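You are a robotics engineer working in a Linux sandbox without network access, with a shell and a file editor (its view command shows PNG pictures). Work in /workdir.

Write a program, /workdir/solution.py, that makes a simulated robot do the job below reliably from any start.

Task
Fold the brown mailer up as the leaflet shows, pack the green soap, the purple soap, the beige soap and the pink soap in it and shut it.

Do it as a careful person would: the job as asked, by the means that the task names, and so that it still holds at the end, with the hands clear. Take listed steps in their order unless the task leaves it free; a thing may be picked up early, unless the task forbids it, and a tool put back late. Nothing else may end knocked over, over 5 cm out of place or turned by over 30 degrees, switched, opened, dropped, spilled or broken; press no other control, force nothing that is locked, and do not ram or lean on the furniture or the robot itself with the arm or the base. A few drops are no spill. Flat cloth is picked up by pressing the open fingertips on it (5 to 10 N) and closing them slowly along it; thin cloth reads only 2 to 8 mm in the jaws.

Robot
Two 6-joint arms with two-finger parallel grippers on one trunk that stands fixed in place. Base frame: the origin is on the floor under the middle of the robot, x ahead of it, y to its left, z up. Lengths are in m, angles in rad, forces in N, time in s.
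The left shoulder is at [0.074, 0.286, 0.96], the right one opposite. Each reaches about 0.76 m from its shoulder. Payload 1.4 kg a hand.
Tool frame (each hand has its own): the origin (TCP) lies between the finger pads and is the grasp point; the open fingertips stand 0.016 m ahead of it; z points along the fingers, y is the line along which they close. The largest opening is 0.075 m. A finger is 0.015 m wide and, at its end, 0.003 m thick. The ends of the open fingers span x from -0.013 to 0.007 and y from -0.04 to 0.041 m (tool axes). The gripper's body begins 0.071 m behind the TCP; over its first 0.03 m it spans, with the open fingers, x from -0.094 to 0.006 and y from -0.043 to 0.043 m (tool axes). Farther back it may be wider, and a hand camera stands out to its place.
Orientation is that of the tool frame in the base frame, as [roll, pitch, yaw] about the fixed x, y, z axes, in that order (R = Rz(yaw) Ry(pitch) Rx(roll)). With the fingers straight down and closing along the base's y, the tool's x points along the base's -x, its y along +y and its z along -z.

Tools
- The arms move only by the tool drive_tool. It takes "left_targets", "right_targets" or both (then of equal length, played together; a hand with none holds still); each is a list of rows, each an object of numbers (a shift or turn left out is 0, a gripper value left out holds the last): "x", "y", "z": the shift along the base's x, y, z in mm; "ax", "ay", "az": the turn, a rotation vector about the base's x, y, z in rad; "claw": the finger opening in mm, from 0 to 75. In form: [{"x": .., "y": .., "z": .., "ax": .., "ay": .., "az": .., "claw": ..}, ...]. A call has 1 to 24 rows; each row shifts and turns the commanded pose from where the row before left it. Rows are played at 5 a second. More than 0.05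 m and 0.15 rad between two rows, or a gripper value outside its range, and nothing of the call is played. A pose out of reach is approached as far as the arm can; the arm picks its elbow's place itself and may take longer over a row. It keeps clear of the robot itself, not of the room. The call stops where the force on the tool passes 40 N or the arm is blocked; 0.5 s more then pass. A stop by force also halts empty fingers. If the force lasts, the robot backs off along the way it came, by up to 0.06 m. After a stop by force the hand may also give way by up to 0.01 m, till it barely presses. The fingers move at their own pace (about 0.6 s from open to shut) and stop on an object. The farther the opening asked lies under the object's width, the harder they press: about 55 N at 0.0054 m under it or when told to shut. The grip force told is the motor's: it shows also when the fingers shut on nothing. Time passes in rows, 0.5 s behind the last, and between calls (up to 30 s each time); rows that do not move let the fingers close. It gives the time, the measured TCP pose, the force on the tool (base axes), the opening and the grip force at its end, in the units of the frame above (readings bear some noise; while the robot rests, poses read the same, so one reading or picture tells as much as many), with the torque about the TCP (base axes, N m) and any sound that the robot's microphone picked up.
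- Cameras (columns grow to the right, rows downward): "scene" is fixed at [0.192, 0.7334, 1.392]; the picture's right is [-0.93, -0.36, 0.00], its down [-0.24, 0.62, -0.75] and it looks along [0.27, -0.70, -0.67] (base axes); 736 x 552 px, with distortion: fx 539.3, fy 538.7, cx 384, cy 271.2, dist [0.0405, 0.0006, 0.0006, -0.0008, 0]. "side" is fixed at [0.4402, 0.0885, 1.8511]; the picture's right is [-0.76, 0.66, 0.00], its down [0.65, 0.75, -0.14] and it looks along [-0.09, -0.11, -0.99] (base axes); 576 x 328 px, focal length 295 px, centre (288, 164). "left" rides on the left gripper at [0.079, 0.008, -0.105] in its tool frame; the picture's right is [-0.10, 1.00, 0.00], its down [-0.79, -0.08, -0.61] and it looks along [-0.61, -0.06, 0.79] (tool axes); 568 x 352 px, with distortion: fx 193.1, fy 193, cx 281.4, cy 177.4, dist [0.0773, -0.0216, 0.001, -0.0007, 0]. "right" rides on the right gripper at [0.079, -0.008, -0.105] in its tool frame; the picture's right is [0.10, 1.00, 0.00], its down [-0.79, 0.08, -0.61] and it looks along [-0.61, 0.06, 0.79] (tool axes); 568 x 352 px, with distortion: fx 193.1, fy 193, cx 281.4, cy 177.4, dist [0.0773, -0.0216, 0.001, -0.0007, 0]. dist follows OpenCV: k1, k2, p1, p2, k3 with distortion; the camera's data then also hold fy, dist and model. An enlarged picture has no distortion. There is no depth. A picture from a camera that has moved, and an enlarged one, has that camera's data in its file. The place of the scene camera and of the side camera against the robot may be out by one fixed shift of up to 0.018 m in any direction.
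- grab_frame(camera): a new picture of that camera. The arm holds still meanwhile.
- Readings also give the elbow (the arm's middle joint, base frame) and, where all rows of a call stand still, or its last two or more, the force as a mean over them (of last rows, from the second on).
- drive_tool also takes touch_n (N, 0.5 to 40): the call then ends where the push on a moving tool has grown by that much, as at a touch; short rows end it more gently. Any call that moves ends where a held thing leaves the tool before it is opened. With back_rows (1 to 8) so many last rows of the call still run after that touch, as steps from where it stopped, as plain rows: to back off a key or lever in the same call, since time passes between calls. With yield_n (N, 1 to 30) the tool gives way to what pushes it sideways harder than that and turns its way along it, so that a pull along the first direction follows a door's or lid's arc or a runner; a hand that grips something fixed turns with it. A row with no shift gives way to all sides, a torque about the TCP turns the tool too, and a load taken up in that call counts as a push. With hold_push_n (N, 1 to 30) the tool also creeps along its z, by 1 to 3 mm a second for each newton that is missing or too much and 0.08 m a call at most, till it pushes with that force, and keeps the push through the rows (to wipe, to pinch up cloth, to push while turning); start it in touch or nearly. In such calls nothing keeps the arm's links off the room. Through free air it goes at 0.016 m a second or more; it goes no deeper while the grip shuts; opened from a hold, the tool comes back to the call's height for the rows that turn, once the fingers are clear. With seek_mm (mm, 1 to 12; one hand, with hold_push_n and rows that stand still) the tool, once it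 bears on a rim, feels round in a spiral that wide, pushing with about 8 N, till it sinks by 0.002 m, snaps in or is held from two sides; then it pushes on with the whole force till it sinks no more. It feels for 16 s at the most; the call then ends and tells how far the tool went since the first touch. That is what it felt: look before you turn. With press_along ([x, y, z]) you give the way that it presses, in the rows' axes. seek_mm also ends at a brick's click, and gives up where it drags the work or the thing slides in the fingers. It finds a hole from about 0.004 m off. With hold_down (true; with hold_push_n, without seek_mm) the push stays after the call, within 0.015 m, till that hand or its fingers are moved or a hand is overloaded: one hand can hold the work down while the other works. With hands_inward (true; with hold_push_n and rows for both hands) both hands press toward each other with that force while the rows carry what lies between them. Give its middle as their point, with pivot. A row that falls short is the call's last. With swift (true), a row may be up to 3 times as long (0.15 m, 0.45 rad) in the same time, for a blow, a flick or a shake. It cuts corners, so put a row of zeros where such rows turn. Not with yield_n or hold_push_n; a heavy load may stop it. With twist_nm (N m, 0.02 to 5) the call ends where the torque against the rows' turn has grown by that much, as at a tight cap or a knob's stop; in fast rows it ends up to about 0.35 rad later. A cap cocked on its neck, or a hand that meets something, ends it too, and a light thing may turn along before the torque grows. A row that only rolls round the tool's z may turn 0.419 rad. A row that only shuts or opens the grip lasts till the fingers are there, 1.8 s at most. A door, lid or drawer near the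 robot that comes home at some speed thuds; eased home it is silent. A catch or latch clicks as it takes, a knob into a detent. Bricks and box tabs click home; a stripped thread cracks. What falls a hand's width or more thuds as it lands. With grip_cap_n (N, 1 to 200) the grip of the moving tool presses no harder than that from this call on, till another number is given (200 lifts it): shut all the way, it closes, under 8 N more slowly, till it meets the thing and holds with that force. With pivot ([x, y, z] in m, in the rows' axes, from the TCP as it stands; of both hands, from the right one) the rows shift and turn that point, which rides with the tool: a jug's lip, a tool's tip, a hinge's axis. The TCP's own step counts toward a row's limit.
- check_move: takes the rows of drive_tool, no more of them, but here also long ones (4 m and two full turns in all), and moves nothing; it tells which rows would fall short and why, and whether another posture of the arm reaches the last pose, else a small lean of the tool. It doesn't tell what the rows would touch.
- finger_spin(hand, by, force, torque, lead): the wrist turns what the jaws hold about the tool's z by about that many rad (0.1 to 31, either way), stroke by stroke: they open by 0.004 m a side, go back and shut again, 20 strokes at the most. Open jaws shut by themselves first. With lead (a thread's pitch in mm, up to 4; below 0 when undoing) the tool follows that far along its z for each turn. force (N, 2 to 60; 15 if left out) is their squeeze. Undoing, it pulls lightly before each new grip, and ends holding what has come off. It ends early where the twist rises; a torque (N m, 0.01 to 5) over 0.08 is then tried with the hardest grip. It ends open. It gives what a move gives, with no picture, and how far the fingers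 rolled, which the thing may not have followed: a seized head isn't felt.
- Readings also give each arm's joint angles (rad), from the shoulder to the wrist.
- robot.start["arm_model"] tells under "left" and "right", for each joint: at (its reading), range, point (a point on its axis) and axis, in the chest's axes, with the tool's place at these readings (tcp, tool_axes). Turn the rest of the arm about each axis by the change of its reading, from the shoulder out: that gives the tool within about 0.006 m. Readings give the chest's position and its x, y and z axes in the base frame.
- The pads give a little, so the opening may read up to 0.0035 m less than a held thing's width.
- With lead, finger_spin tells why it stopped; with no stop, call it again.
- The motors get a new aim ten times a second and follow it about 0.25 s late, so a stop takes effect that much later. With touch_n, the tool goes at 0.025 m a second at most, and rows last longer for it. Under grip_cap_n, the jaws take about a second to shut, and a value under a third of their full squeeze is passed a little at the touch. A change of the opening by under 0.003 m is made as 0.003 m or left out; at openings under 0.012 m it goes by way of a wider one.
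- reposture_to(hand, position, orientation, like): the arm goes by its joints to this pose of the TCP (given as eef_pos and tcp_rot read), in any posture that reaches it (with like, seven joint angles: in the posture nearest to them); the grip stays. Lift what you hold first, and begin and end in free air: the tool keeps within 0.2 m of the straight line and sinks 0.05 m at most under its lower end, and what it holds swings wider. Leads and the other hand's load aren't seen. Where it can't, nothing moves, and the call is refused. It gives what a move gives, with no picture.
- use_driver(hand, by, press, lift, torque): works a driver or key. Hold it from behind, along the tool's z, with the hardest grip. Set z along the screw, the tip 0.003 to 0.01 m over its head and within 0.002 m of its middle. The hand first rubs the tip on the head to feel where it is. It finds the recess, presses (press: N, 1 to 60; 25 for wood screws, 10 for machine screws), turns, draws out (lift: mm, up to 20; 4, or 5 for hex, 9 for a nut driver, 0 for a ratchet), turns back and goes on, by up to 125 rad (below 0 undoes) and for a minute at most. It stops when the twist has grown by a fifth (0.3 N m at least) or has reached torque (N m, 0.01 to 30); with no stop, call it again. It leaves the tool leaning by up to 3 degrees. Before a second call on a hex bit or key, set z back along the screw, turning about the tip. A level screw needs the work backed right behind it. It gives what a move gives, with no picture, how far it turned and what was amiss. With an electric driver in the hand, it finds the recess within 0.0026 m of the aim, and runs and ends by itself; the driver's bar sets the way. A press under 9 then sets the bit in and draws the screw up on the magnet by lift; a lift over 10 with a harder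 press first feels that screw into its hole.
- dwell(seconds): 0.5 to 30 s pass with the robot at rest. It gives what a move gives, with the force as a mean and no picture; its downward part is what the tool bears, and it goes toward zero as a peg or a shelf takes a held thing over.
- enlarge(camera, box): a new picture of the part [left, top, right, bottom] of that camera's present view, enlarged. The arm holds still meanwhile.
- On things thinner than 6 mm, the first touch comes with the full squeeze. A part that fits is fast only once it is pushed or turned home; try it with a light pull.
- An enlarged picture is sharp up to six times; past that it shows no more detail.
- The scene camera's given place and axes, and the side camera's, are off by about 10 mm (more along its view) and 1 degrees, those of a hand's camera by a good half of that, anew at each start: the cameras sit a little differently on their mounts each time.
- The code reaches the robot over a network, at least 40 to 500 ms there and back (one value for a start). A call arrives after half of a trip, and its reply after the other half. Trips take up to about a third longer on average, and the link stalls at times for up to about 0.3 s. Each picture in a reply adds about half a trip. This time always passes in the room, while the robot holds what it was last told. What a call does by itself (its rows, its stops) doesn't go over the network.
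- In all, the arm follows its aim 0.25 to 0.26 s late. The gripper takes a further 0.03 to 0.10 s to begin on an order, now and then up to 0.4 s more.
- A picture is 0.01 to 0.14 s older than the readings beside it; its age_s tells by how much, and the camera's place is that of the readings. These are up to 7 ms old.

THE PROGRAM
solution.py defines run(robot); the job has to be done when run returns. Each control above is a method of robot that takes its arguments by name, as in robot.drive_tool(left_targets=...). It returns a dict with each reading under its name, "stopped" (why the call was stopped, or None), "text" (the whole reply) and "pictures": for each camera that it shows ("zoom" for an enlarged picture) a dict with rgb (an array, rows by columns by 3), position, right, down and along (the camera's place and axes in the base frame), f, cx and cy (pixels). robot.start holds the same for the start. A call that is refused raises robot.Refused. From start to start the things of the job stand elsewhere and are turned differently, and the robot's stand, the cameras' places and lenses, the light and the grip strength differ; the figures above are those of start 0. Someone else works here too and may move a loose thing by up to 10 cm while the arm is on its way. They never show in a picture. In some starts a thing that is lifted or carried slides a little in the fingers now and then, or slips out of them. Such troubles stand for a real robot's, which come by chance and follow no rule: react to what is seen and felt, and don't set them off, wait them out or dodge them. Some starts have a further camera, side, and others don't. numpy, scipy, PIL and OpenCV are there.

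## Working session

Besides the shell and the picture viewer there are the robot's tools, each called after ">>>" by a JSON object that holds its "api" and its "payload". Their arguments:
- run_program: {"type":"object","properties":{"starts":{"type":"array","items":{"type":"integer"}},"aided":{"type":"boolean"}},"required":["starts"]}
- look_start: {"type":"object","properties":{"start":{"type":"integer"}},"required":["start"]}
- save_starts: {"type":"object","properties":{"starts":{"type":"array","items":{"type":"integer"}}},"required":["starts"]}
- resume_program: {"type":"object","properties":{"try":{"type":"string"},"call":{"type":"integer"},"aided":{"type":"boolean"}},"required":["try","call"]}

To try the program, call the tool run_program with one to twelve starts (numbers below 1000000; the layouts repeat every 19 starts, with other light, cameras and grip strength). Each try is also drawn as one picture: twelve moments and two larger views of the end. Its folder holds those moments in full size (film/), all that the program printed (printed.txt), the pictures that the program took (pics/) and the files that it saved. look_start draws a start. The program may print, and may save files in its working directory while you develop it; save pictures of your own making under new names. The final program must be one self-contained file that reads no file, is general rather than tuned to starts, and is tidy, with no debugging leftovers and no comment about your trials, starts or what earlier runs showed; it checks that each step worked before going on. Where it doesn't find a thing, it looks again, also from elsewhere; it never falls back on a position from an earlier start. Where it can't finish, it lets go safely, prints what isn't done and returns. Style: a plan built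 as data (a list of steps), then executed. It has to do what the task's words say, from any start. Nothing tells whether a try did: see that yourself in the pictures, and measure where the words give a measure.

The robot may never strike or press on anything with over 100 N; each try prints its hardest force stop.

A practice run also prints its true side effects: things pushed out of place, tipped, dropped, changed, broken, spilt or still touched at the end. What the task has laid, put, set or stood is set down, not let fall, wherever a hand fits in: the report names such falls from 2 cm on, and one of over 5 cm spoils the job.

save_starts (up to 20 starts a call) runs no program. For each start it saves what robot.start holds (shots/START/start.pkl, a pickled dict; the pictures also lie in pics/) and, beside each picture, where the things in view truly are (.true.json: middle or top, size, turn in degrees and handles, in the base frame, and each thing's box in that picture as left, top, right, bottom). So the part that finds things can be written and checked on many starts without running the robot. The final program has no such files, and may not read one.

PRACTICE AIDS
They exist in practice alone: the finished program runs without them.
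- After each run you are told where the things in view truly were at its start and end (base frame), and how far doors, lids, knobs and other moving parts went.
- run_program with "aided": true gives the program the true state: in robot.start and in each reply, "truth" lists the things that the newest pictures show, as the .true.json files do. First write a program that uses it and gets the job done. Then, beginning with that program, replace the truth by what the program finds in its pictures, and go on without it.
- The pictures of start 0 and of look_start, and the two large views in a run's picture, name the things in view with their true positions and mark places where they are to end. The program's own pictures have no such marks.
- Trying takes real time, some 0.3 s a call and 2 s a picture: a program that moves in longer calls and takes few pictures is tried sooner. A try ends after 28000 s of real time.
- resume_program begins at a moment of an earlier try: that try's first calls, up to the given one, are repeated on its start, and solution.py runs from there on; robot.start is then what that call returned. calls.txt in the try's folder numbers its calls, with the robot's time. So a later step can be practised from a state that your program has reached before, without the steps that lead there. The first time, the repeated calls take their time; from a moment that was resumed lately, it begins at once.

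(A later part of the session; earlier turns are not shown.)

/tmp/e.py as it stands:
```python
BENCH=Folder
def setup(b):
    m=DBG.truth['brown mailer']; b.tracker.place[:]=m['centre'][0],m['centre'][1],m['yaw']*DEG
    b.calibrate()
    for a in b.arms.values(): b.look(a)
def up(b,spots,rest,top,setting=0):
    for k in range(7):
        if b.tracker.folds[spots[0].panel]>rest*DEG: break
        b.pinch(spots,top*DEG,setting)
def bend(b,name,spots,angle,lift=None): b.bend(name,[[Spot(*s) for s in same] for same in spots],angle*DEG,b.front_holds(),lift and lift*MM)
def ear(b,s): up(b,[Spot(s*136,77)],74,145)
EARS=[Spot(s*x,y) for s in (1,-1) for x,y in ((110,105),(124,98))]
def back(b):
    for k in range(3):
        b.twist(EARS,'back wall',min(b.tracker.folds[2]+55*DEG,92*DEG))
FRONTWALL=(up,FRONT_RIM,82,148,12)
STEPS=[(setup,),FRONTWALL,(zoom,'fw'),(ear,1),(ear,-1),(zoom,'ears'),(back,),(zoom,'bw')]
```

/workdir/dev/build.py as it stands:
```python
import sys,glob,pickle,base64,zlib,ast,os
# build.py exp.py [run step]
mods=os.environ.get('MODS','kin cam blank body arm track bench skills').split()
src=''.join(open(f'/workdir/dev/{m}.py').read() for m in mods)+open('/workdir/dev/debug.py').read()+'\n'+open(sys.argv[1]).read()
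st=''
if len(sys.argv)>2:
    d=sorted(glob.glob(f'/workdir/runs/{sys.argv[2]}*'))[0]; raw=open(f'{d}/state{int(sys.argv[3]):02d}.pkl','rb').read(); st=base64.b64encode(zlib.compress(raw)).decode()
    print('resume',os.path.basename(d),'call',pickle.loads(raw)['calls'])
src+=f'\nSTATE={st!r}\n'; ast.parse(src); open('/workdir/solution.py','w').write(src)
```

```bash
cd /workdir; cat dev/blank.py dev/track.py
```

```text
# ---------------------------------------------------------------- the mailer

HALF_CARD = 1 * MM
SIDES = {"right": 1, "left": -1}
ENDS = {"back": 1, "front": -1}
SLOT = [(79.1, 17.8), (83.3, 17.8), (83.3, 41.5), (79.1, 41.5)]


def mirrored(half):
    """A panel's outline from its half at x > 0."""
    return half + [(-x, y) for x, y in half[::-1]]


def cut_panels():
    """The flat blank in mm, x to its right, y to its lid: name -> (parent, crease point, outward way, outline)."""
    arc = np.linspace(0, np.pi / 2, 6)
    notch = [(11 * np.cos(a), -108.3 + 11 * np.sin(a)) for a in arc[:-1]]
    corner = [(49.8 + 23 * np.cos(a), 241.6 + 23 * np.sin(a)) for a in arc]
    panels = {
        "base": (None, None, None, mirrored([(87.1, -56.2), (87.1, 56.2)])),
        "front wall": ("base", (0, -56.2), (0, -1), mirrored([(84, -56.2), (84, -108.3)] + notch)),
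        "back wall": ("base", (0, 56.2), (0, 1), mirrored([(84, 56.2), (84, 108.3)])),
        "lid": ("back wall", (0, 108.3), (0, 1), mirrored([(76.8, 108.3), (76.8, 217.6)])),
        "tuck flap": ("lid", (0, 217.6), (0, 1), mirrored([(72.8, 217.6)] + corner)),
    }
    ear = [(84, 58.8), (132, 58.8), (136, 62.8), (136, 90.8), (112, 104.8), (84, 106.3)]
    wing = [(76.8, 110.8), (84, 112.3), (91, 115.7), (98, 122.1), (105.8, 131.5), (113.7, 144.4), (120.7, 157.3),
            (120.7, 196.8), (76.8, 212.1)]
    inner = [(145.5, 53.6), (195.3, 50.5), (195.3, 40.5), (197.7, 38.5), (197.7, 21), (195.3, 19)]
    for side, s in SIDES.items():
        def add(name, parent, half, both=False, end=1):
            points = half + [(x, -y) for x, y in half[::-1]] if both else half
            panels[f"{side} {name}"] = (parent, (s * half[0][0], 0), (s, 0), [(s * x, end * y) for x, y in points])
        for end, e in ENDS.items():
            add(f"{end} ear", f"{end} wall", ear, end=e)
        add("outer wall", "base", [(87.1, 57), (139.5, 57)], True)
        add("wall top", f"{side} outer wall", [(139.5, 54), (145.5, 53.6)], True)
        add("inner wall", f"{side} wall top", inner, True)
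        add("wing", "lid", wing)
    return panels


class Blank:
    """The blank's shape: its panels and creases, with points on the panels' rims and faces."""

    def __init__(self):
        panels = cut_panels()
        self.names = list(panels)
        self.index = {name: i for i, name in enumerate(self.names)}
        self.parent = [self.index.get(p[0]) for p in panels.values()]
        self.crease = np.array([[*(p[1] or (0, 0)), 0] for p in panels.values()]) * MM
        self.outward = np.array([[*(p[2] or (1, 0)), 0] for p in panels.values()], float)
        self.axis = np.cross(self.outward, EZ)
        self.carries = np.eye(len(panels), dtype=bool)
        for i, parent in list(enumerate(self.parent))[1:]:
            self.carries[:, i] |= self.carries[:, parent]
        self.outline = [np.array([[x, y, 0] for x, y in p[3]]) * MM for p in panels.values()]
        slots = [np.array([[s * x, e * y, 0] for x, y in SLOT]) * MM for s in (1, -1) for e in (1, -1)]
        self.map = np.full((1200, 1200), -1, np.int16)
        rim = []
        for i, outline in list(enumerate(self.outline)) + [(-1, slot) for slot in slots]:
            cv2.fillPoly(self.map, [np.round((outline[:, :2] * 2000 + 600) * 16).astype(np.int32)], i, shift=4)
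            after = np.roll(outline, -1, 0)
            turn = np.sign(np.cross(outline, after)[:, 2].sum() * (i + 0.5))
            for a, b in zip(outline, after):
                count = int(norm(b - a) / (4 * MM) + 0.3)
                rim += [(a + (k + 0.5) / count * (b - a), np.cross(unit(b - a), EZ) * turn, max(i, 0)) for k in range(count)]
        self.points, self.normals, self.owner = map(np.array, zip(*rim))
        self.beyond = self.panel_at(self.points + self.normals * 0.9 * MM)
        self.hinged = np.array([np.sum((self.owner == i) & (self.beyond == p)) * 4 * MM + 1e-9 for i, p in enumerate(self.parent)])
        grid = np.stack(np.meshgrid(np.arange(-200, 201, 8), np.arange(-108, 270, 8), [0]), -1).reshape(-1, 3) * MM
        self.face = grid[self.panel_at(grid) >= 0]
        self.skin = np.vstack([self.points, self.face])
        self.skin_owner = np.r_[self.owner, self.panel_at(self.face)]

    def panel_at(self, flat):
        cell = np.clip(np.round(flat[..., :2] * 2000 + 600), 0, 1199).astype(int)
        return self.map[cell[..., 1], cell[..., 0]]

    def frames(self, pose, angles):
        """For each panel, the motion from the flat drawing to its place."""
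        out = [pose]
        for i in range(1, len(self.names)):
            out.append(out[self.parent[i]] @ about(self.crease[i], self.axis[i], angles[i]))
        return np.array(out)

    def hinges(self, frames):
        """A point on each crease, and each crease's direction."""
        return turned(frames[:, :3, :3], self.crease) + frames[:, :3, 3], turned(frames[:, :3, :3], self.axis)

    def cloud(self, frames):
        T = frames[self.skin_owner]
        return turned(T[:, :3, :3], self.skin) + T[:, :3, 3]

    def hits(self, frames, eye, points):
        """For each panel and each ray from eye through a point: how far it goes to meet the panel (1: the point)."""
        R, p = frames[:, :3, :3], frames[:, :3, 3]
        start = np.einsum("ki,kij->kj", eye - p, R)[:, None]
        ways = (points - eye) @ R
        far = -start[..., 2] / np.where(np.abs(ways[..., 2]) < 1e-9, 1e-9, ways[..., 2])
        met = self.panel_at(start + far[..., None] * ways) == np.arange(len(frames))[:, None]
        return np.where(met & (far > 0), far, np.inf)


BLANK = Blank()


# ---------------------------------------------------------------- finding the cameras, the hands and the mailer

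def edge_search(image, uv, normals, reach, blur, hidden=None, signed=True):
    """Along each normal, within reach pixels: where the image falls most steeply, and by how much."""
    most = np.ceil(np.max(reach)) + 1
    steps = np.arange(-most, most + 0.1, 0.5 if most < 10 else 1)
    grid = uv[:, None] + steps[:, None] * normals[:, None]
    fall = -np.gradient(sample(cv2.GaussianBlur(image, (0, 0), blur), grid), steps, axis=1) * (blur + 0.6)
    fall = np.where(np.reshape(signed, (-1, 1)), fall, np.abs(fall))
    away = steps / np.reshape(reach, (-1, 1))
    fall *= np.where(np.abs(away) <= 1, 1 - 0.4 * away ** 2, 0)
    if hidden is not None:
        fall *= sample(hidden, grid) < 0.1
    return peak(fall, steps)


def picture_normals(view, camera, points, tangents, outward):
    """The points' pixels, and there the unit normals of their edges, on the outward side."""
    uv = view.project(points, camera)
    along = view.project(points + tangents * MM, camera) - uv
    normals = unit(along[:, ::-1] * [1, -1])
    return uv, normals * np.sign((normals * (view.project(points + outward * MM, camera) - uv)).sum(1))[:, None]


def find_mount(nominal, shots):
    """The hand camera's pose in its tool frame, from the fingers' outlines in pictures at several openings."""
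    z = np.r_[np.linspace(-36, 10, 24), 15]
    is_tip = np.tile(z > 14, 2)
    side, z = np.repeat([1, -1], len(z)), np.tile(z, 2)
    thickness = np.interp(z, PAD_Z, PAD_THICKNESS) * np.where(is_tip, 0.5, 1)
    mount, spread = nominal, np.array([0.005, 0.005, 0.01, 0.008, 0.008, 0.008])
    for reach in (22, 14, 8, 5, 4, 3, 3):
        seen = []
        for view, opening in shots:
            points = np.column_stack([6 + 0 * z, side * (opening / MM / 2 + thickness), z]) * MM
            slope = (np.interp(z + 1, PAD_Z, PAD_THICKNESS) - thickness) * side
            uv, normals = picture_normals(view, mount, points, np.column_stack([0 * z, slope, 1 + 0 * z]), side[:, None] * EY)
            normals[is_tip] = unit(uv[is_tip] - view.project(points[is_tip] - [0, 0, 2 * MM], mount))
            darkness = -np.minimum(view.rgb.max(2), 2 * np.median(view.rgb[-25:, 200:360].max(2)) + 60)
            offset, strength = edge_search(darkness, uv, normals, np.where(is_tip, 2 * reach, reach), 0.7)
            good = (strength > 6) & (~is_tip | (reach < 10))
            seen.append((view, points[good], (uv + offset[:, None] * normals)[good], normals[good] * (1 + is_tip[good, None])))

        def misfit(d):
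            off = [((view.project(p, nudge(nominal, d)) - uv) * n).sum(1) / (0.12 * reach) for view, p, uv, n in seen]
            return np.concatenate(off + [d / spread])
        begin = np.r_[(inv(nominal) @ mount)[:3, 3], rotvec((inv(nominal) @ mount)[:3, :3])]
        fit = least_squares(misfit, begin, loss="soft_l1" if reach > 6 else "cauchy", x_scale=0.003)
        mount = nudge(nominal, fit.x)
    return mount, np.sum(np.abs(fit.fun[:-6]) < 2.5) / len(z) / len(shots)


class Fit(NamedTuple):
    state: np.ndarray
    cov: np.ndarray
    seen: np.ndarray
    fitted: np.ndarray

    def share(self):
        return self.fitted.sum() / max(self.seen.sum(), 20)

    def worth(self):
        return self.fitted.sum() - 0.5 * self.seen.sum()


class Tracker:
    """A Kalman filter over the errors of both arms, the mailer's place and its folds, fed with the card's edges."""

    PLACE, FOLDS = slice(2 * ERRORS, 2 * ERRORS + 3), slice(2 * ERRORS + 3, None)

    def __init__(self, arms):
        self.arms = arms
        self.state = np.r_[ERROR_MEAN, ERROR_MEAN, np.zeros(3 + len(BLANK.names))]
        self.cov = np.diag(np.r_[ERROR_SPREAD, ERROR_SPREAD, 0.02, 0.02, 0.06, np.zeros(len(BLANK.names))] ** 2)
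        self.slots = {hand: np.arange(ERRORS) + i * ERRORS for i, hand in enumerate(HANDS)}
        self.last = {hand: arm.q for hand, arm in arms.items()}
        self.adopt(self.state)

    def adopt(self, state):
        self.state, self.place, self.folds = state, state[self.PLACE], state[self.FOLDS]
        for hand, arm in self.arms.items():
            arm.errors = state[self.slots[hand][0]:self.slots[hand][-1] + 1]

    def box(self):
        return on_table(*self.place)

    def frames(self, folds=None):
        return BLANK.frames(self.box(), self.folds if folds is None else folds)

    def spreads(self, shift, turn, folds=()):
        spread = np.zeros(len(self.state))
        spread[self.PLACE] = shift, shift, turn
        for name in folds:
            spread[self.FOLDS][BLANK.index[name]] = folds[name]
        return np.diag(spread ** 2)

    def doubt(self, shift=0, turn=0, folds=()):
        """Allow for the mailer having slid and turned, and for folds (name -> spread) having changed."""
        self.cov = self.cov + self.spreads(shift, turn, folds)

    def spread(self, name):
        return np.sqrt(np.diag(self.cov)[self.FOLDS][BLANK.index[name]])

    def age(self, arm):
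        """What was left over of an arm's error fades as its posture changes."""
        kept = np.exp(-0.05 - norm(arm.q - self.last[arm.hand]) / 0.6)
        slots, self.last[arm.hand] = self.slots[arm.hand][LEFTOVER], arm.q
        self.state[slots] *= kept
        self.cov[slots] *= kept
        self.cov[:, slots] *= kept
        self.cov[slots, slots] += (1 - kept ** 2) * ERROR_SPREAD[LEFTOVER] ** 2

    def hidden(self, arm, view):
        """A mask of where the robot's hands, or the picture's border, may hide things."""
        mask, pose = np.zeros(view.rgb.shape[:2], np.float32), arm.pose()
        own, other = shape(arm.opening).skin, self.arms[OTHER[arm.hand]]
        points = np.vstack([apply(pose, own[own[:, 2] > -0.095]), arm_cloud(other, other.pose()[None], other.opening)])
        local = apply(inv(pose @ arm.mount), points)
        for uv, depth in zip(view.pixels(local), local[:, 2]):
            if depth > 0.02:
                cv2.circle(mask, (round(uv[0]), round(uv[1])), round(2 + 0.008 * view.focal[0] / depth), 1, -1)
        mask[:3], mask[-3:], mask[:, :3], mask[:, -3:] = 1, 1, 1, 1
        return mask

    def edges(self, arm, view, hidden):
        """The card's edges that the camera should see: their pixels and normals, whether the room lies behind
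        them, their panels, and how each moves along its normal with the state."""
        camera, frames = arm.pose() @ arm.mount, self.frames()
        eye, R, owner = camera[:3, 3], frames[BLANK.owner, :3, :3], BLANK.owner
        points, outward = turned(R, BLANK.points) + frames[owner, :3, 3], turned(R, BLANK.normals)
        facing = (unit(eye - points) * R[:, :, 2]).sum(1)
        cut = BLANK.beyond < 0
        sideways = unit(np.cross(np.cross(outward, R[:, :, 2]), eye - points))
        sideways *= np.sign((sideways * outward).sum(1))[:, None]
        pixel = (norm(points - eye) / view.focal[0])[:, None]
        inside = points - sideways * pixel * 1.5
        points = points + HALF_CARD * np.where(cut[:, None], R[:, :, 2] * np.sign(facing)[:, None], sideways)
        uv, normals = picture_normals(view, camera, points, np.cross(outward, R[:, :, 2]), sideways)
        keep = view.holds(uv) & (sample(hidden, uv) < 0.1) & (np.abs(facing) > 0.08)
        near, beside = BLANK.hits(frames, eye, inside), BLANK.hits(frames, eye, points + sideways * (MM + 2.5 * pixel))
        keep &= (near.argmin(0) == owner) & np.isfinite(near.min(0))
        free, behind = np.isinf(beside.min(0)), beside.argmin(0)
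        apart = (beside.min(0) - 1) * norm(points - eye)
        level = np.abs((frames[behind, :3, 2] * R[:, :, 2]).sum(1)) > 0.9
        keep &= free | (cut & (apart > np.where(level, 0.02, 0.006)))
        points, uv, normals, owner = points[keep], uv[keep], normals[keep], owner[keep]
        slope = np.column_stack([((view.project(points + 1e-5 * e, camera) - uv) * normals).sum(1) / 1e-5 for e in np.eye(3)])
        lines = np.hstack([slope, np.cross(points, slope)])
        H = np.zeros((len(points), len(self.state)))
        for slot, change in zip(self.slots[arm.hand], np.eye(ERRORS) * 1e-5):
            motion = arm.pose(arm.errors + change) @ arm.mount @ inv(camera)
            H[:, slot] = -lines @ np.r_[motion[:3, 3], rotvec(motion[:3, :3])] / 1e-5
        H[:, self.PLACE] = np.column_stack([slope[:, :2], lines @ np.r_[np.cross(frames[0, :3, 3], EZ), EZ]])
        hinges, ways = BLANK.hinges(frames)
        H[:, self.FOLDS] = lines @ np.hstack([np.cross(hinges, ways), ways]).T * BLANK.carries.T[owner]
        return uv, normals, free[keep], owner, H

    def fit(self, arm, view, hidden, prior, prior_cov):
        """The state that suits the picture, from this prior on, with the edges seen and those that fit, by panel."""
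        self.adopt(prior)
        brown = view.rgb[..., 0] - view.rgb[..., 2]
        for most in (36, 24, 16, 10, 6, 4, 3, 3):
            uv, normals, free, owner, H = self.edges(arm, view, hidden)
            if len(uv) < 12:
                return Fit(prior, prior_cov, np.zeros(len(self.folds)), np.zeros(len(self.folds)))
            reach = np.minimum(most, 3 + 3 * np.sqrt(((H @ prior_cov) * H).sum(1)))
            offset, strength = edge_search(brown, uv, normals, reach, 0.7 + most / 20, hidden, free)
            found, noise = strength > 3, 0.2 + reach / 8
            wanted, change = offset + H @ (self.state - prior), self.state - prior
            for slack in (3, 2, 1, 1):
                weights = found / (1 + ((wanted - H @ change) / noise / slack) ** 2) ** 2 / (3 * noise) ** 2
                cov = np.linalg.solve(np.eye(len(prior)) + prior_cov @ (H.T * weights) @ H, prior_cov)
                change = cov @ (H.T * weights) @ wanted
            self.adopt(prior + change)
        fits = found & (np.abs(wanted - H @ change) < 1.2)
        return Fit(self.state, (cov + cov.T) / 2, *(np.bincount(owner, w, len(self.folds)) for w in (None, fits)))

    def update(self, arm, view, guesses=({},)):
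        """Take in a picture of that arm's camera, starting from each guess at the folds; gives the best fit."""
        self.age(arm)
        state, hidden, fits = self.state, self.hidden(arm, view), []
        for slid in (0, 1):
            for guess in guesses:
                prior, cov = state.copy(), self.cov + slid * self.spreads(8 * MM, 3 * DEG)
                for name, angle in guess.items():
                    prior[self.FOLDS][BLANK.index[name]] = angle
                fits.append(self.fit(arm, view, hidden, prior, cov))
            best = max(fits, key=Fit.worth)
            if best.share() > 0.8:
                break
        self.adopt(best.state if best.share() > 0.5 else state)
        self.cov = best.cov if best.share() > 0.5 else self.cov
        return best
```

```bash
cd /workdir; cat dev/debug.py dev/fake.py dev/show.py; cat dev/kin.py | head -160; cat dev/cam.py
```

```text
# ================================================================ DEV ONLY
import pickle, base64, zlib, time, traceback, copy
from PIL import Image
np.set_printoptions(suppress=True, linewidth=200, precision=1)
class DBG: calls = 0; truth = {}; pics = 0; time = 0; verbose = 1; folds = {}; place = None; cams = {}
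def short(n): return ''.join(w[0] for w in n.split()) + {'wall top': 'T', 'wing': 'g', 'lid': 'id'}.get(n.split(' ', 1)[-1], '')
_call = Driver.call
def call(self, tool, **kw):
    r = _call(self, tool, **kw); DBG.calls += 1; DBG.time = r.get('time', DBG.time)
    for t in r.get('truth') or []:
        DBG.truth[t['name']] = t
    DBG.fresh = {t['name'][13:].replace('lid wing', 'wing'): t['now'] for t in r.get('truth') or [] if 'now' in t}
    for k, v in r.items():
        if tool != 'check_move' and ((k == 'stopped' and v) or any(w in k for w in ('reach', 'sound', 'hear', 'short', 'micro'))): print(f'   !! c{DBG.calls} {k}: {str(v)[:110]}')
    DBG.reply = r
    if r.get('stopped'): print('   ', [(h[0], apply(a.pose(), TIP) / MM, r[h + '_ft_force']) for h, a in self.arms.items()])
    for h, a in self.arms.items():
        if tool == 'drive_tool' and h + '_targets' in kw and norm(r[h + '_ft_force']) > 27: print(f'   ! c{DBG.calls} {h} ft', r[h + '_ft_force'], 'mine', a.effort(), 'q', a.q, 'tau', (a.order - a.q) * STIFFNESS)
    return r
Driver.call = call
def snapshot(b):
    t = b.tracker
    return copy.deepcopy(dict(arms={h: dict(a.__dict__) for h, a in b.arms.items()}, tracker={k: v for k, v in t.__dict__.items() if k != 'arms'}))
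def restore(b, s):
    for h, a in b.arms.items(): a.__dict__.update(copy.deepcopy(s['arms'][h]))
    b.tracker.__dict__.update(copy.deepcopy(s['tracker'])); b.tracker.adopt(b.tracker.state)
_shoot = Bench.shoot
def shoot(self, arm):
    v = _shoot(self, arm); DBG.pics += 1; r = DBG.reply
    name = f'c{DBG.calls:04d}_{arm.hand}'
    pickle.dump(dict(pic={k: x for k, x in r['pictures'][arm.hand].items() if k != 'rgb'}, rgb=cv2.imencode('.png', r['pictures'][arm.hand]['rgb'])[1], hand=arm.hand, state=snapshot(self), truth=r.get('truth'), r={k: x for k, x in r.items() if k not in ('pictures', 'truth')}), open(name + '.pkl', 'wb'))
    return v
Bench.shoot = shoot
def folds_text(b):
    o = ''
    for i, n in enumerate(BLANK.names):
        a, t = b.tracker.folds[i] / DEG, DBG.fresh.get(n)
        if i and (abs(a - DBG.folds.get(n, (0, 0))[0]) > 1.5 or (t is not None and abs(t - DBG.folds.get(n, (0, 0))[1]) > 1.5)):
            o += f' {short(n)}={a:.0f}~{b.tracker.spread(n) / DEG:.0f}' + (f'({t:.0f})' if t is not None else ''); DBG.folds[n] = (a, t if t is not None else a)
    m = DBG.truth.get('brown mailer')
    if m:
        p = (round(m['centre'][0] * 1e3), round(m['centre'][1] * 1e3), round(m['centre'][2] * 1e3), round(m['yaw']), m['tilt'])
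        if p != DBG.place: o += f' M{p} est{b.tracker.place * [1e3, 1e3, 1 / DEG]}'
        DBG.place = p
    return o
_update = Tracker.update
def update(self, arm, view, *a, **k):
    if a and a[0] != ({},): pickle.dump(a[0], open(f'g{DBG.calls:04d}.pkl', 'wb'))
    p0 = apply(inv(self.box()) @ arm.pose(), TIP); q = _update(self, arm, view, *a, **k); p1 = apply(inv(self.box()) @ arm.pose(), TIP)
    if DBG.verbose: print(f'  c{DBG.calls} look {arm.hand[0]} {q.share():.2f}/{int(q.seen.sum())} d{norm(p1 - p0) / MM:.1f} tip{p1 / MM} F{self.box()[:3, :3].T @ arm.effort()}' + folds_text(DBG.bench))
    return q
Tracker.update = update
def describe(b, c):
    R = b.tracker.box()[:3, :3].T @ c.poses()[0][:3, :3]
    return f'{c.arm.hand[0]} s{c.score:.1f} z{np.round(R[:, 2] * 10).astype(int)} x{np.round(R[:, 0] * 10).astype(int)}'
_arrive = Bench.arrive
def arrive(self, c, *a, **k):
    if DBG.verbose: print(f'  c{DBG.calls} arrive', describe(self, c))
    return _arrive(self, c, *a, **k)
Bench.arrive = arrive
def probe(b, arm, tag=''):
    b.shoot(arm); T = inv(b.tracker.box()) @ arm.pose()
    print(f'  c{DBG.calls} probe {tag} tip{apply(T, TIP) / MM} z{T[:3, 2] * 10} w{arm.opening / MM:.1f} F{b.tracker.box()[:3, :3].T @ arm.effort()}' + folds_text(b))
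Bench.probe = probe
def zoom(b, tag, cam='scene', half=0.16, p=None):
    if cam not in DBG.cams: DBG.cams[cam] = b.call('grab_frame', camera=cam)['pictures'][cam]
    c = DBG.cams[cam]; d = (b.tracker.box()[:3, 3] + [0, 0, 0.05] if p is None else p) - c['position']; z = d @ c['along']
    u = c['cx'] + c['f'] * d @ c['right'] / z; v = c['cy'] + c['f'] * d @ c['down'] / z; H, W = c['rgb'].shape[:2]; h = half * c['f'] / z; w = h * W / H
    r = b.call('enlarge', camera=cam, box=[int(max(0, u - w)), int(max(0, v - h)), int(min(W, u + w)), int(min(H, v + h))])
    Image.fromarray(r['pictures']['zoom']['rgb']).save(f'z{DBG.calls:04d}_{tag}.png'); print(f'  c{DBG.calls} zoom {tag}' + folds_text(b))
def save_state(b, k):
    s = snapshot(b)
    s['bench'] = {n: v for n, v in b.__dict__.items() if n not in ('robot', 'arms', 'tracker', 'holder')}
    s['calls'] = DBG.calls; s['step'] = k
    pickle.dump(s, open(f'state{k:02d}.pkl', 'wb'))
def run(robot):
    if STATE:
        b = BENCH.__new__(BENCH); b.robot = robot; b.arms = {h: Arm.__new__(Arm) for h in HANDS}; b.tracker = Tracker.__new__(Tracker); b.tracker.arms = b.arms
    else: b = BENCH(robot)
    DBG.bench = b; first = 0; t0 = time.time(); DBG.fresh = {}
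    for t in robot.start.get('truth') or []: DBG.truth[t['name']] = t
    if STATE:
        s = pickle.loads(zlib.decompress(base64.b64decode(STATE))); restore(b, s); b.__dict__.update(s['bench']); first = s['step']; DBG.calls = s['calls']
    for k, step in list(enumerate(STEPS))[first:]:
        save_state(b, k); print(f'== {k} c{DBG.calls} t{DBG.time:.0f} real{time.time() - t0:.0f} cpu{time.process_time():.0f}', step[0].__name__, *[x for x in step[1:] if not isinstance(x, list)])
        try: step[0](b, *step[1:])
        except Exception:
            print(traceback.format_exc()[-900:]); break
    else: save_state(b, len(STEPS))
    print(f'== end c{DBG.calls} t{DBG.time:.0f} real{time.time() - t0:.0f}')
# offline dry run: perfect arms, folds follow the first guess
import sys,os,time; sys.path.insert(0,'/workdir/dev'); os.environ.setdefault('MODS','kin cam blank body arm track bench skills')
from lib import *
import copy,json,traceback
np.set_printoptions(precision=1)
exec(open('/workdir/dev/e0.py').read())
class Fake(BENCH):
    quiet=False
    def play(self,arm,orders,claws=None,**o):
        arm.order=orders[-1]; arm.claw=arm.claw if claws is None else float(np.clip(claws[-1],0,0.075)); arm.opening=arm.claw
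        q=arm.solve(arm.aim); arm.q=q-arm.give(q,arm.order); arm.reading=chain(arm.hand,arm.q)[0]; self.rows=getattr(self,'rows',0)+len(orders)+5
    def call(self,*a,**k): return {}
    def probe(self,*a): pass
    def look(self,arm,guesses=({},)):
        for n,a in guesses[0].items(): self.tracker.folds[BLANK.index[n]]=a
        return Fit(None,None,np.ones(len(BLANK.names))*30,np.ones(len(BLANK.names))*30)
    def arrive(self,c,*a,**k):
        R=self.tracker.box()[:3,:3].T@c.poses()[0][:3,:3]; p=apply(inv(self.tracker.box())@c.poses()[1],TIP)
        if not self.quiet: print(f'   {c.arm.hand[0]} s{c.score:.1f} z{np.round(R[:,2]*10).astype(int)} x{np.round(R[:,0]*10).astype(int)} at{np.round(p/MM).astype(int)}')
        return super().arrive(c,*a,**k)
def fake(run,step):
    s=pickle.load(open(sorted(glob.glob(f'/workdir/runs/{run}*'))[0]+f'/state{step:02d}.pkl','rb'))
    b=Fake.__new__(Fake); b.arms={h:Arm.__new__(Arm) for h in HANDS}; b.tracker=Tracker.__new__(Tracker); b.tracker.arms=b.arms
    for h,a in b.arms.items(): a.__dict__.update(s['arms'][h])
    b.tracker.__dict__.update(s['tracker']); b.tracker.adopt(b.tracker.state); b.__dict__.update(s['bench']); return b
def why(b,strokes,other=None):
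    for st in strokes:
        poses,merit=st.course(st.turns); poses=np.array(poses); ok=np.nonzero(merit>-5)[0]
        if len(ok)>600: ok=ok[np.argsort(-merit[ok])[:600]]
        poses=poses[:,ok]; o=f'{getattr(st.about,"point",getattr(st.about,"tips",np.zeros(3)))[:2]/MM} n{len(ok)}'
        for arm in b.arms.values():
            free=leeway(arm.solve(poses)).min(0)>0.07
            tr=trunk_gap(apply(arm.strained(poses[1:],-st.press*EZ),shape(st.openings[-1]).hull)).min((0,2))>0.025
            cl=np.array([clearance(arm,at,op,np.vstack([sc,b.things]+([] if other is None else [other]))) for at,op,sc in zip(poses,st.openings,st.scenes)])
            m=free&tr
            o+=f' | {arm.hand[0]} reach{free.sum()} +trunk{m.sum()} clear{(cl.min(0)>=1).sum()} best{cl.min(0).max():.1f} both{(m&(cl.min(0)>=1)).sum()}'+(f' {cl[:,m][:,cl[:,m].min(0).argmax()]}' if m.any() else '')
        print(o)
# show.py run call... : replay the tracker on saved pictures and draw the model
import sys,os; sys.path.insert(0,'/workdir/dev'); os.environ.setdefault('MODS','kin cam blank body arm track')
from lib import *
import copy
def rebuild(f):
    d=pickle.load(open(f,'rb')); d['pic']['rgb']=cv2.imdecode(d['rgb'],1); arms={h:Arm.__new__(Arm) for h in HANDS}; tr=Tracker.__new__(Tracker); tr.arms=arms
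    for h,a in arms.items(): a.__dict__.update(d['state']['arms'][h])
    tr.__dict__.update(d['state']['tracker']); tr.adopt(tr.state)
    g=os.path.dirname(f)+'/g'+os.path.basename(f)[1:5]+'.pkl'; d['guess']=pickle.load(open(g,'rb')) if os.path.exists(g) else ({},)
    d['true']={t['name'][13:].replace('lid wing','wing'):t['now'] for t in d['truth'] or [] if 'now' in t}
    return d,tr,arms[d['hand']],View(d['pic'])
def draw(im,tr,arm,v,col,S=1):
    uv,n,free,owner,H=tr.edges(arm,v,tr.hidden(arm,v))[:5]
    for p,f in zip(uv,free): cv2.circle(im,tuple(np.round((p*S+(S-1)/2)*16).astype(int)),14,col if f else (col[0],255,col[2]),-1,cv2.LINE_AA,4)
def files(run,calls):
    fs=sorted(glob.glob(f'/workdir/runs/{run}*/c0*.pkl')+glob.glob(f'/workdir/runs/{run}*/c[1-9]*.pkl'))
    return [f for f in fs if not calls or int(os.path.basename(f)[1:5]) in calls]
if __name__=='__main__':
    ims=[]; S=int(os.environ.get('S',1)); mode=os.environ.get('D','pf')
    for f in files(sys.argv[1],[int(c) for c in sys.argv[2:]]):
        d,tr,arm,v=rebuild(f); im=cv2.resize(d['pic']['rgb'],None,fx=S,fy=S,interpolation=cv2.INTER_CUBIC)
        if 'p' in mode: draw(im,tr,arm,v,(255,0,0),S)
        q=tr.update(arm,v,d['guess']).share()
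        if 'f' in mode: draw(im,tr,arm,v,(0,0,255),S)
        cv2.putText(im,os.path.basename(f)[:-4]+' %.2f'%q,(4,14),0,0.5,(255,255,0)); ims.append(im)
    montage(ims,cols=int(os.environ.get('C',3)))
import functools
from typing import Callable, NamedTuple

import cv2
import numpy as np
from scipy import ndimage
from scipy.optimize import least_squares
from scipy.sparse.csgraph import dijkstra
from scipy.spatial import ConvexHull, cKDTree
from scipy.spatial.transform import Rotation as Rot

MM, DEG = 0.001, np.pi / 180
TABLE = 0.74
HANDS = ("left", "right")
OTHER = {"left": "right", "right": "left"}
EX, EY, EZ = np.eye(3)


class Trouble(Exception):
    """A step can't be done as things stand."""


# ---------------------------------------------------------------- geometry

def rot(vector):
    return Rot.from_rotvec(vector).as_matrix()


def rotvec(matrix):
    return Rot.from_matrix(matrix).as_rotvec()


def norm(v):
    return np.linalg.norm(v, axis=-1)


def unit(v):
    v = np.asarray(v, float)
    return v / np.maximum(norm(v), 1e-12)[..., None]


def wrapped(angle, period=2 * np.pi):
    return (angle + period / 2) % period - period / 2


def frame(R=np.eye(3), p=(0, 0, 0)):
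    R, p = np.asarray(R), np.asarray(p)
    T = np.zeros(np.broadcast_shapes(R.shape[:-2], p.shape[:-1]) + (4, 4))
    T[..., :3, :3], T[..., :3, 3], T[..., 3, 3] = R, p, 1
    return T


def turned(R, v):
    return (R @ np.asarray(v, float)[..., None])[..., 0]


def inv(T):
    back = np.swapaxes(T[..., :3, :3], -1, -2)
    return frame(back, -turned(back, T[..., :3, 3]))


def apply(T, points):
    """The points (one, or rows of them) moved by each of the motions T."""
    points = np.asarray(points, T.dtype)
    shift = T[..., :3, 3] if points.ndim == 1 else T[..., None, :3, 3]
    return points @ np.swapaxes(T[..., :3, :3], -1, -2) + shift


def about(point, axis, angle):
    """The motion that turns by angle about the line through point along axis."""
    R = rot(np.asarray(axis, float) * angle)
    return frame(R, point - R @ point)


def shifted(T, d):
    return frame(T[..., :3, :3], T[..., :3, 3] + d)


def blend(A, B, t):
    return frame(rot(t * rotvec(B[:3, :3] @ A[:3, :3].T)) @ A[:3, :3], A[:3, 3] + t * (B[:3, 3] - A[:3, 3]))


def axes(z, x):
    """Tool axes with the fingers along z and the camera side as near to x as can be."""
    z = unit(z)
    x = unit(np.asarray(x, float) - np.dot(x, z) * z)
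    return np.column_stack([x, np.cross(z, x), z])


def on_table(x, y, yaw, z=TABLE + MM):
    return frame(rot(EZ * yaw), (x, y, z))


def yaw_of(T):
    return np.arctan2(T[1, 0], T[0, 0])


# ---------------------------------------------------------------- the arms

SHOULDER = {"left": np.array([0.06, 0.3, 0.96]), "right": np.array([0.06, -0.3, 0.96])}
UPPER, FORE, FORE_BEND = 0.264, np.hypot(0.245, 0.06), np.arctan2(0.06, 0.245)
LIMITS = np.array([[-2.58, 2.58], [-1.536, 2.059], [0.035, 3.054], [-1.536, 1.536], [-1.536, 1.536], [-2.059, 2.059]])
TIP = np.array([0, 0, 0.016])


def joints(hand, T):
    """Joint angles (elbow up) for tool poses T; out of reach, the elbow is straight."""
    x, z = T[..., :3, 0], T[..., :3, 2]
    w = T[..., :3, 3] - 0.044 * x - 0.1663 * z - SHOULDER[hand]
    q1 = np.arctan2(w[..., 1], w[..., 0])
    c, s = np.cos(q1), np.sin(q1)
    zr, zt = z[..., 0] * c + z[..., 1] * s, z[..., 1] * c - z[..., 0] * s
    xr, xt = x[..., 0] * c + x[..., 1] * s, x[..., 1] * c - x[..., 0] * s
    pitch, q5 = np.arctan2(-zr, -z[..., 2]), np.arcsin(np.clip(zt, -1, 1))
    r = np.hypot(w[..., 0], w[..., 1]) + 0.074 * np.sin(pitch) - 0.02
    h = w[..., 2] + 0.074 * np.cos(pitch)
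    bend = np.arccos(np.clip((r * r + h * h - UPPER ** 2 - FORE ** 2) / (2 * UPPER * FORE), -1, 1))
    q2 = np.arctan2(r, h) - np.arctan2(FORE * np.sin(bend), UPPER + FORE * np.cos(bend))
    q3 = bend + FORE_BEND
    q6 = np.arctan2(xt / np.maximum(np.cos(q5), 1e-9), x[..., 2] * np.sin(pitch) - xr * np.cos(pitch))
    return np.stack([q1, q2, q3, pitch + np.pi - q2 - q3, q5, q6], -1)


def leeway(q):
    """The least angle by which a joint stays off its stop, or the elbow off being stretched."""
    return np.minimum(np.minimum(q - LIMITS[:, 0], LIMITS[:, 1] - q).min(-1), 0.5 * (q[..., 2] - FORE_BEND - 0.25))


def chain(hand, q):
    """Tool poses for joint angles q, with a point on each joint's axis and those axes."""
    a1, a2, a3, a4, a5, a6 = np.moveaxis(np.asarray(q)[..., None], -2, 0)
    out, side = np.cos(a1) * EX + np.sin(a1) * EY, np.cos(a1) * EY - np.sin(a1) * EX

    def way(angle):
        return np.sin(angle) * out + np.cos(angle) * EZ
    p1 = SHOULDER[hand] + 0 * out
    p2 = p1 + 0.02 * out
    p3 = p2 + UPPER * way(a2)
    p4 = p3 + FORE * way(a2 + a3 - FORE_BEND)
    down, ahead = way(a2 + a3 + a4), way(a2 + a3 + a4 - np.pi / 2)
    p5 = p4 + 0.074 * down
    z, y = np.cos(a5) * down + np.sin(a5) * side, np.cos(a5) * side - np.sin(a5) * down
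    x, y = np.sin(a6) * y - np.cos(a6) * ahead, np.cos(a6) * y + np.sin(a6) * ahead
    T = frame(np.stack([x, y, z], -1), p5 + 0.044 * x + 0.1663 * z)
    return T, np.stack([p1, p2, p3, p4, p5, p5], -2), np.stack([EZ + 0 * out, side, side, side, ahead, z], -2)


def torques(hand, q, force):
    """The joint torques with which the fingertips push with this force."""
    T, points, ways = chain(hand, q)
    return turned(np.cross(ways, apply(T, TIP)[..., None, :] - points), force)


def weight(hand, q):
    """The torques that the arm's own weight puts on its joints."""
    T, p, ways = chain(hand, q)
    parts = [((p[1] + p[2]) / 2, 1.4, 2), ((p[2] + p[3]) / 2, 1.0, 3), (p[3], 0.4, 3), (p[4], 0.35, 4),
             (apply(T, [-0.035, 0, -0.1]), 0.8, 6)]
    return sum((np.cross(at - p, -9.81 * mass * EZ) * ways).sum(1) * (np.arange(6) < borne_by) for at, mass, borne_by in parts)


# ---------------------------------------------------------------- pictures

class View:
    """A picture with its lens and the pose (camera to base) that came with it."""

    def __init__(self, picture):
        self.rgb = np.asarray(picture["rgb"])[..., :3].astype(np.float32)
        self.size = np.array(self.rgb.shape[1::-1])
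        self.focal = np.array([picture["f"], picture.get("fy", picture["f"])])
        self.centre = np.array([picture["cx"], picture["cy"]])
        self.dist = np.asarray(picture.get("dist", np.zeros(5)), float)
        turn = Rot.from_matrix(np.column_stack([picture[k] for k in ("right", "down", "along")])).as_matrix()
        self.pose = frame(turn, picture["position"])

    def pixels(self, p):
        """Pixels of points given in the camera's axes; those that it can't see land far outside."""
        k1, k2, p1, p2, k3 = self.dist
        depth = np.maximum(p[..., 2], 1e-4)
        x, y = p[..., 0] / depth, p[..., 1] / depth
        r2 = np.minimum(x * x + y * y, 3.2)
        gain = 1 + r2 * (k1 + r2 * (k2 + r2 * k3))
        u = x * gain + 2 * p1 * x * y + p2 * (r2 + 2 * x * x)
        v = y * gain + 2 * p2 * x * y + p1 * (r2 + 2 * y * y)
        return np.clip(np.stack([u, v], -1), -20, 20) * self.focal + self.centre

    def project(self, points, pose=None):
        return self.pixels(apply(inv(self.pose if pose is None else pose), points))

    def rays(self, uv):
        """Directions in the camera's axes through these pixels."""
        K = np.array([[self.focal[0], 0, self.centre[0]], [0, self.focal[1], self.centre[1]], [0, 0, 1]])
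        xy = cv2.undistortPoints(np.asarray(uv, float).reshape(-1, 1, 2), K, self.dist)[:, 0]
        return np.column_stack([xy, np.ones(len(xy))])

    def on_level(self, uv, z):
        """Where the rays through these pixels meet the level plane at height z."""
        ways = self.rays(uv) @ self.pose[:3, :3].T
        return self.pose[:3, 3] + ways * ((z - self.pose[2, 3]) / np.minimum(ways[:, 2:], -1e-6))

    def holds(self, uv, border=2):
        return np.all((uv >= border) & (uv <= self.size - 1 - border), -1)


def sample(image, uv):
    uv = np.atleast_2d(uv).astype(np.float32)
    grid = uv if uv.ndim == 3 else uv[None]
    out = cv2.remap(image, grid[..., 0], grid[..., 1], cv2.INTER_LINEAR, borderMode=cv2.BORDER_REPLICATE)
    return out if uv.ndim == 3 else out[0]


def nudge(T, d):
    """T shifted by d[:3] and turned by d[3:] in its own axes."""
    return T @ frame(rot(d[3:6]), d[:3])


def peak(score, steps):
    """For each row of score, the place of its highest value between the steps, and that value."""
    i = np.clip(score.argmax(1), 1, score.shape[1] - 2)
    a, b, c = (np.take_along_axis(score, (i + k)[:, None], 1)[:, 0] for k in (-1, 0, 1))
    part = np.clip(0.5 * (a - c) / np.minimum(a - 2 * b + c, -1e-9), -1, 1)
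    return steps[i] + part * (steps[1] - steps[0]), b
```

```bash
cd /workdir; (cat dev/e0.py; echo "STEPS=[0]*7+[(go,0.41,0.05,-90),(back,),(fear,'right'),(fear,'left'),(outer,'right'),(outer,'left')]") > /tmp/e.py; python3 dev/build.py /tmp/e.py 042 7; ls runs | tail -5; ls shots/11/pics; ls *.png 2>/dev/null | head
```

```text
resume 042_start11 call 289
038_start11
039_start11
040_start11
041_start11
042_start11
000_left.json
000_left.png
000_left.true.json
000_right.json
000_right.png
000_right.true.json
000_scene.json
000_scene.png
000_scene.true.json
000_side.json
000_side.png
000_side.true.json
```

View /workdir/start0/pics/000_scene.png

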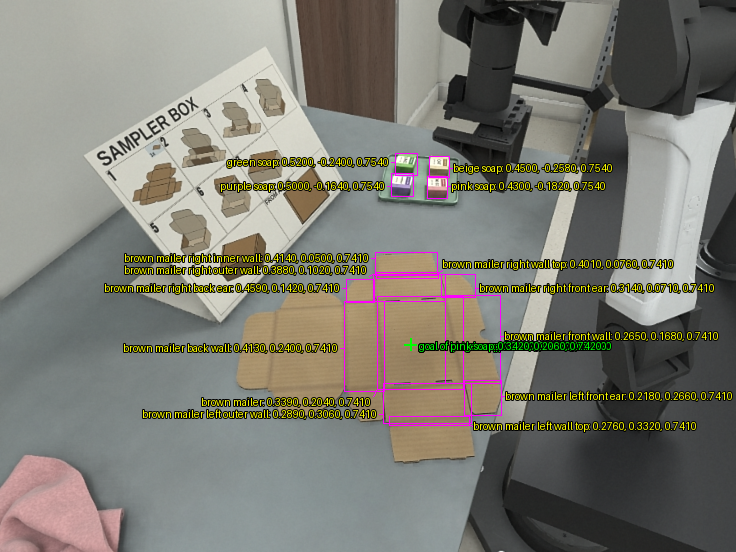

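>>> {"api": "resume_program", "payload": {"try": "042_start11", "call": 289, "aided": true}}

```text
start 11: the program ran to its end; ended at 504 s after 34 calls; force stops 0; side effects: sampler front is still touched; picture: runs/043_start11/film.png
truly, at the start (base frame, m): brown mailer middle [0.373, 0.154, 0.741], turned -109.0 degrees; green soap middle [0.428, -0.239, 0.754], turned 149.0 degrees; brown mailer inside top [0.377, 0.152, 0.742], turned -109.0 degrees; purple soap middle [0.358, -0.204, 0.754], turned 152.0 degrees; beige soap middle [0.396, -0.303, 0.754], turned 155.0 degrees; pink soap middle [0.326, -0.269, 0.754], turned 158.0 degrees; green soap tray middle [0.377, -0.254, 0.745], turned 154.0 degrees; brown mailer right front ear middle [0.261, 0.077, 0.741], turned to -0.0 degrees (shut 90.0, open 0.0); brown mailer right wall top middle [0.327, 0.019, 0.741], turned to 0.0 degrees (shut 90.0, open 0.0); brown mailer right inner wall middle [0.318, -0.008, 0.741], turned to 0.0 degrees (shut 90.0, open 0.0); brown mailer right outer wall middle [0.337, 0.046, 0.741], turned to -0.0 degrees (shut 90.0, open 0.0); brown mailer right back ear middle [0.415, 0.024, 0.741], turned to 0.0 degrees (shut 90.0, open 0.0); brown mailer front wall middle [0.295, 0.18, 0.741], turned to 0.0 degrees (shut 90.0, open 0.0); brown mailer back wall middle [0.451, 0.127, 0.741], turned to -0.0 degrees (shut 90.0, open 0.0); brown mailer right lid wing middle [0.498, 0.009, 0.741], turned to 0.0 degrees (shut 90.0, open 0.0); brown mailer left front ear middle [0.332, 0.283, 0.741], turned to -0.0 degrees (shut 90.0, open 0.0)
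truly, at the end (base frame, m): brown mailer middle [0.405, 0.05, 0.741], turned -92.0 degrees; green soap middle [0.428, -0.239, 0.754], turned 149.0 degrees; brown mailer inside top [0.409, 0.05, 0.743], turned -92.0 degrees; purple soap middle [0.358, -0.204, 0.754], turned 152.0 degrees; beige soap middle [0.396, -0.303, 0.754], turned 155.0 degrees; pink soap middle [0.326, -0.269, 0.754], turned 158.0 degrees; brown mailer right front ear middle [0.338, -0.056, 0.765], turned to -11.4 degrees (shut 90.0, open 0.0); brown mailer left front ear middle [0.344, 0.16, 0.765], turned to -11.2 degrees (shut 90.0, open 0.0); brown mailer front wall middle [0.345, 0.052, 0.767], turned to 81.7 degrees (shut 90.0, open 0.0); brown mailer left outer wall middle [0.409, 0.164, 0.741], turned to 0.1 degrees (shut 90.0, open 0.0); brown mailer left wall top middle [0.41, 0.193, 0.741], turned to -0.0 degrees (shut 90.0, open 0.0); brown mailer right outer wall middle [0.402, -0.063, 0.741], turned to 0.1 degrees (shut 90.0, open 0.0); brown mailer right wall top middle [0.401, -0.092, 0.741], turned to -0.0 degrees (shut 90.0, open 0.0); brown mailer right inner wall middle [0.4, -0.121, 0.741], turned to 0.0 degrees (shut 90.0, open 0.0); brown mailer left back ear middle [0.469, 0.138, 0.775], turned to 77.3 degrees (shut 90.0, open 0.0); brown mailer left inner wall middle [0.41, 0.221, 0.741], turned to 0.0 degrees (shut 90.0, open 0.0)
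truly, parts that move: brown mailer right front ear turns from 90 (shut) to 0 (open) degrees: -0 at the start, -11.4 to -0 on the way, -11.4 at the end; brown mailer right wall top turns from 90 (shut) to 0 (open) degrees: 0 at the start, 0 to 0 on the way, -0 at the end; brown mailer right inner wall turns from 90 (shut) to 0 (open) degrees: 0 at the start, 0 to 0 on the way, 0 at the end; brown mailer right outer wall turns from 90 (shut) to 0 (open) degrees: -0 at the start, -0 to 0.5 on the way, 0.1 at the end; brown mailer right back ear turns from 90 (shut) to 0 (open) degrees: 0 at the start, 0 to 145.8 on the way, 76.5 at the end; brown mailer front wall turns from 90 (shut) to 0 (open) degrees: 0 at the start, 0 to 84.6 on the way, 81.7 at the end; brown mailer back wall turns from 90 (shut) to 0 (open) degrees: -0 at the start, -0 to 87.2 on the way, 38.5 at the end; brown mailer right lid wing turns from 90 (shut) to 0 (open) degrees: 0 at the start, 0 to 0.4 on the way, 0.3 at the end
== 7 c289 t0 real0 cpu1 go 0.41 0.05 -90
  c289 arrive l s3.1 z[  1   1 -10] x[-10   0  -1]
  c291 look l 0.89/139 d1.0 tip[ 52.  -66.   70.7] F[0.3 0.3 4.2] fw=82~1(84) bw=33~0(33) rbe=77~1(77) rfe=-9~1(-11) lbe=76~8(77) lfe=0~8(-11) M(385, 154, 741, -106, 0) est[ 389.   156.2 -105.7]
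  c301 look l 0.72/134 d1.5 tip[ 50.4 -64.9  69.2] F[ 0.5 -2.2  7.1] fw=82~1(82) bw=33~0(28) M(405, 49, 741, -90, 0) est[407.8  50.2 -89. ]
== 8 c301 t465 real23 cpu1 back
  c301 arrive l s1.9 z[  2  -1 -10] x[ -1 -10   1]
  c303 look l 0.65/237 d3.3 tip[-100.4   65.6   80.5] F[ 0.5 -0.9  0.1]
  c309 probe twisted tip[-92.   23.7  24.2] z[ 1.9  7.9 -5.8] w1.4 F[ -0.8   0.1 -12. ] bw=33~0(87) lbe=76~8(80) M(396, 54, 741, -94, 0) est[409.5  50.5 -89.9]
  c313 look l 0.85/214 d5.6 tip[-96.6  38.5  79.7] F[-1.4 -1.2  8.1] bw=39~1(39) lbe=76~11(77) M(407, 49, 741, -92, 0) est[411.7  51.5 -91.9]
== 9 c313 t486 real49 cpu2 fear right
  c313 arrive l s3.1 z[  3   1 -10] x[-10   0  -3]
  c315 look l 0.82/208 d1.1 tip[-66.4 -64.3  69.6] F[ 1.1 -0.1  2.6]
  c321 arrive r s4.1 z[ -2   0 -10] x[ 4 -9 -1]
 "solution.py", line 903, in look
    return self.tracker.update(arm, self.shoot(arm), guesses)
                                    ~~~~~~~~~~^^^^^
  File "solution.py", line 1331, in shoot
    pickle.dump(dict(pic={k: x for k, x in r['pictures'][arm.hand].items() if k != 'rgb'}, rgb=cv2.imencode('.png', r['pictures'][arm.hand]['rgb'])[1], hand=arm.hand, state=snapshot(self), truth=r.get('truth'), r={k: x for k, x in r.items() if k not in ('pictures', 'truth')}), open(name + '.pkl', 'wb'))
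    ~~~~~~~~~~~^^^^^^^^^^^^^^^^^^^^^^^^^^^^^^^^^^^^^^^^^^^^^^^^^^^^^^^^^^^^^^^^^^^^^^^^^^^^^^^^^^^^^^^^^^^^^^^^^^^^^^^^^^^^^^^^^^^^^^^^^^^^^^^^^^^^^^^^^^^^^^^^^^^^^^^^^^^^^^^^^^^^^^^^^^^^^^^^^^^^^^^^^^^^^^^^^^^^^^^^^^^^^^^^^^^^^^^^^^^^^^^^^^^^^^^^^^^^^^^^^^^^^^^^^^^^^^^^^^^^^^^^^^^^^^^^^^^^^^^^^^^^^^^^^
_pickle.PicklingError: Can't pickle <class '<run_path>.Grip'>: import of module '<run_path>' failed

== end c323 t503 real71
```

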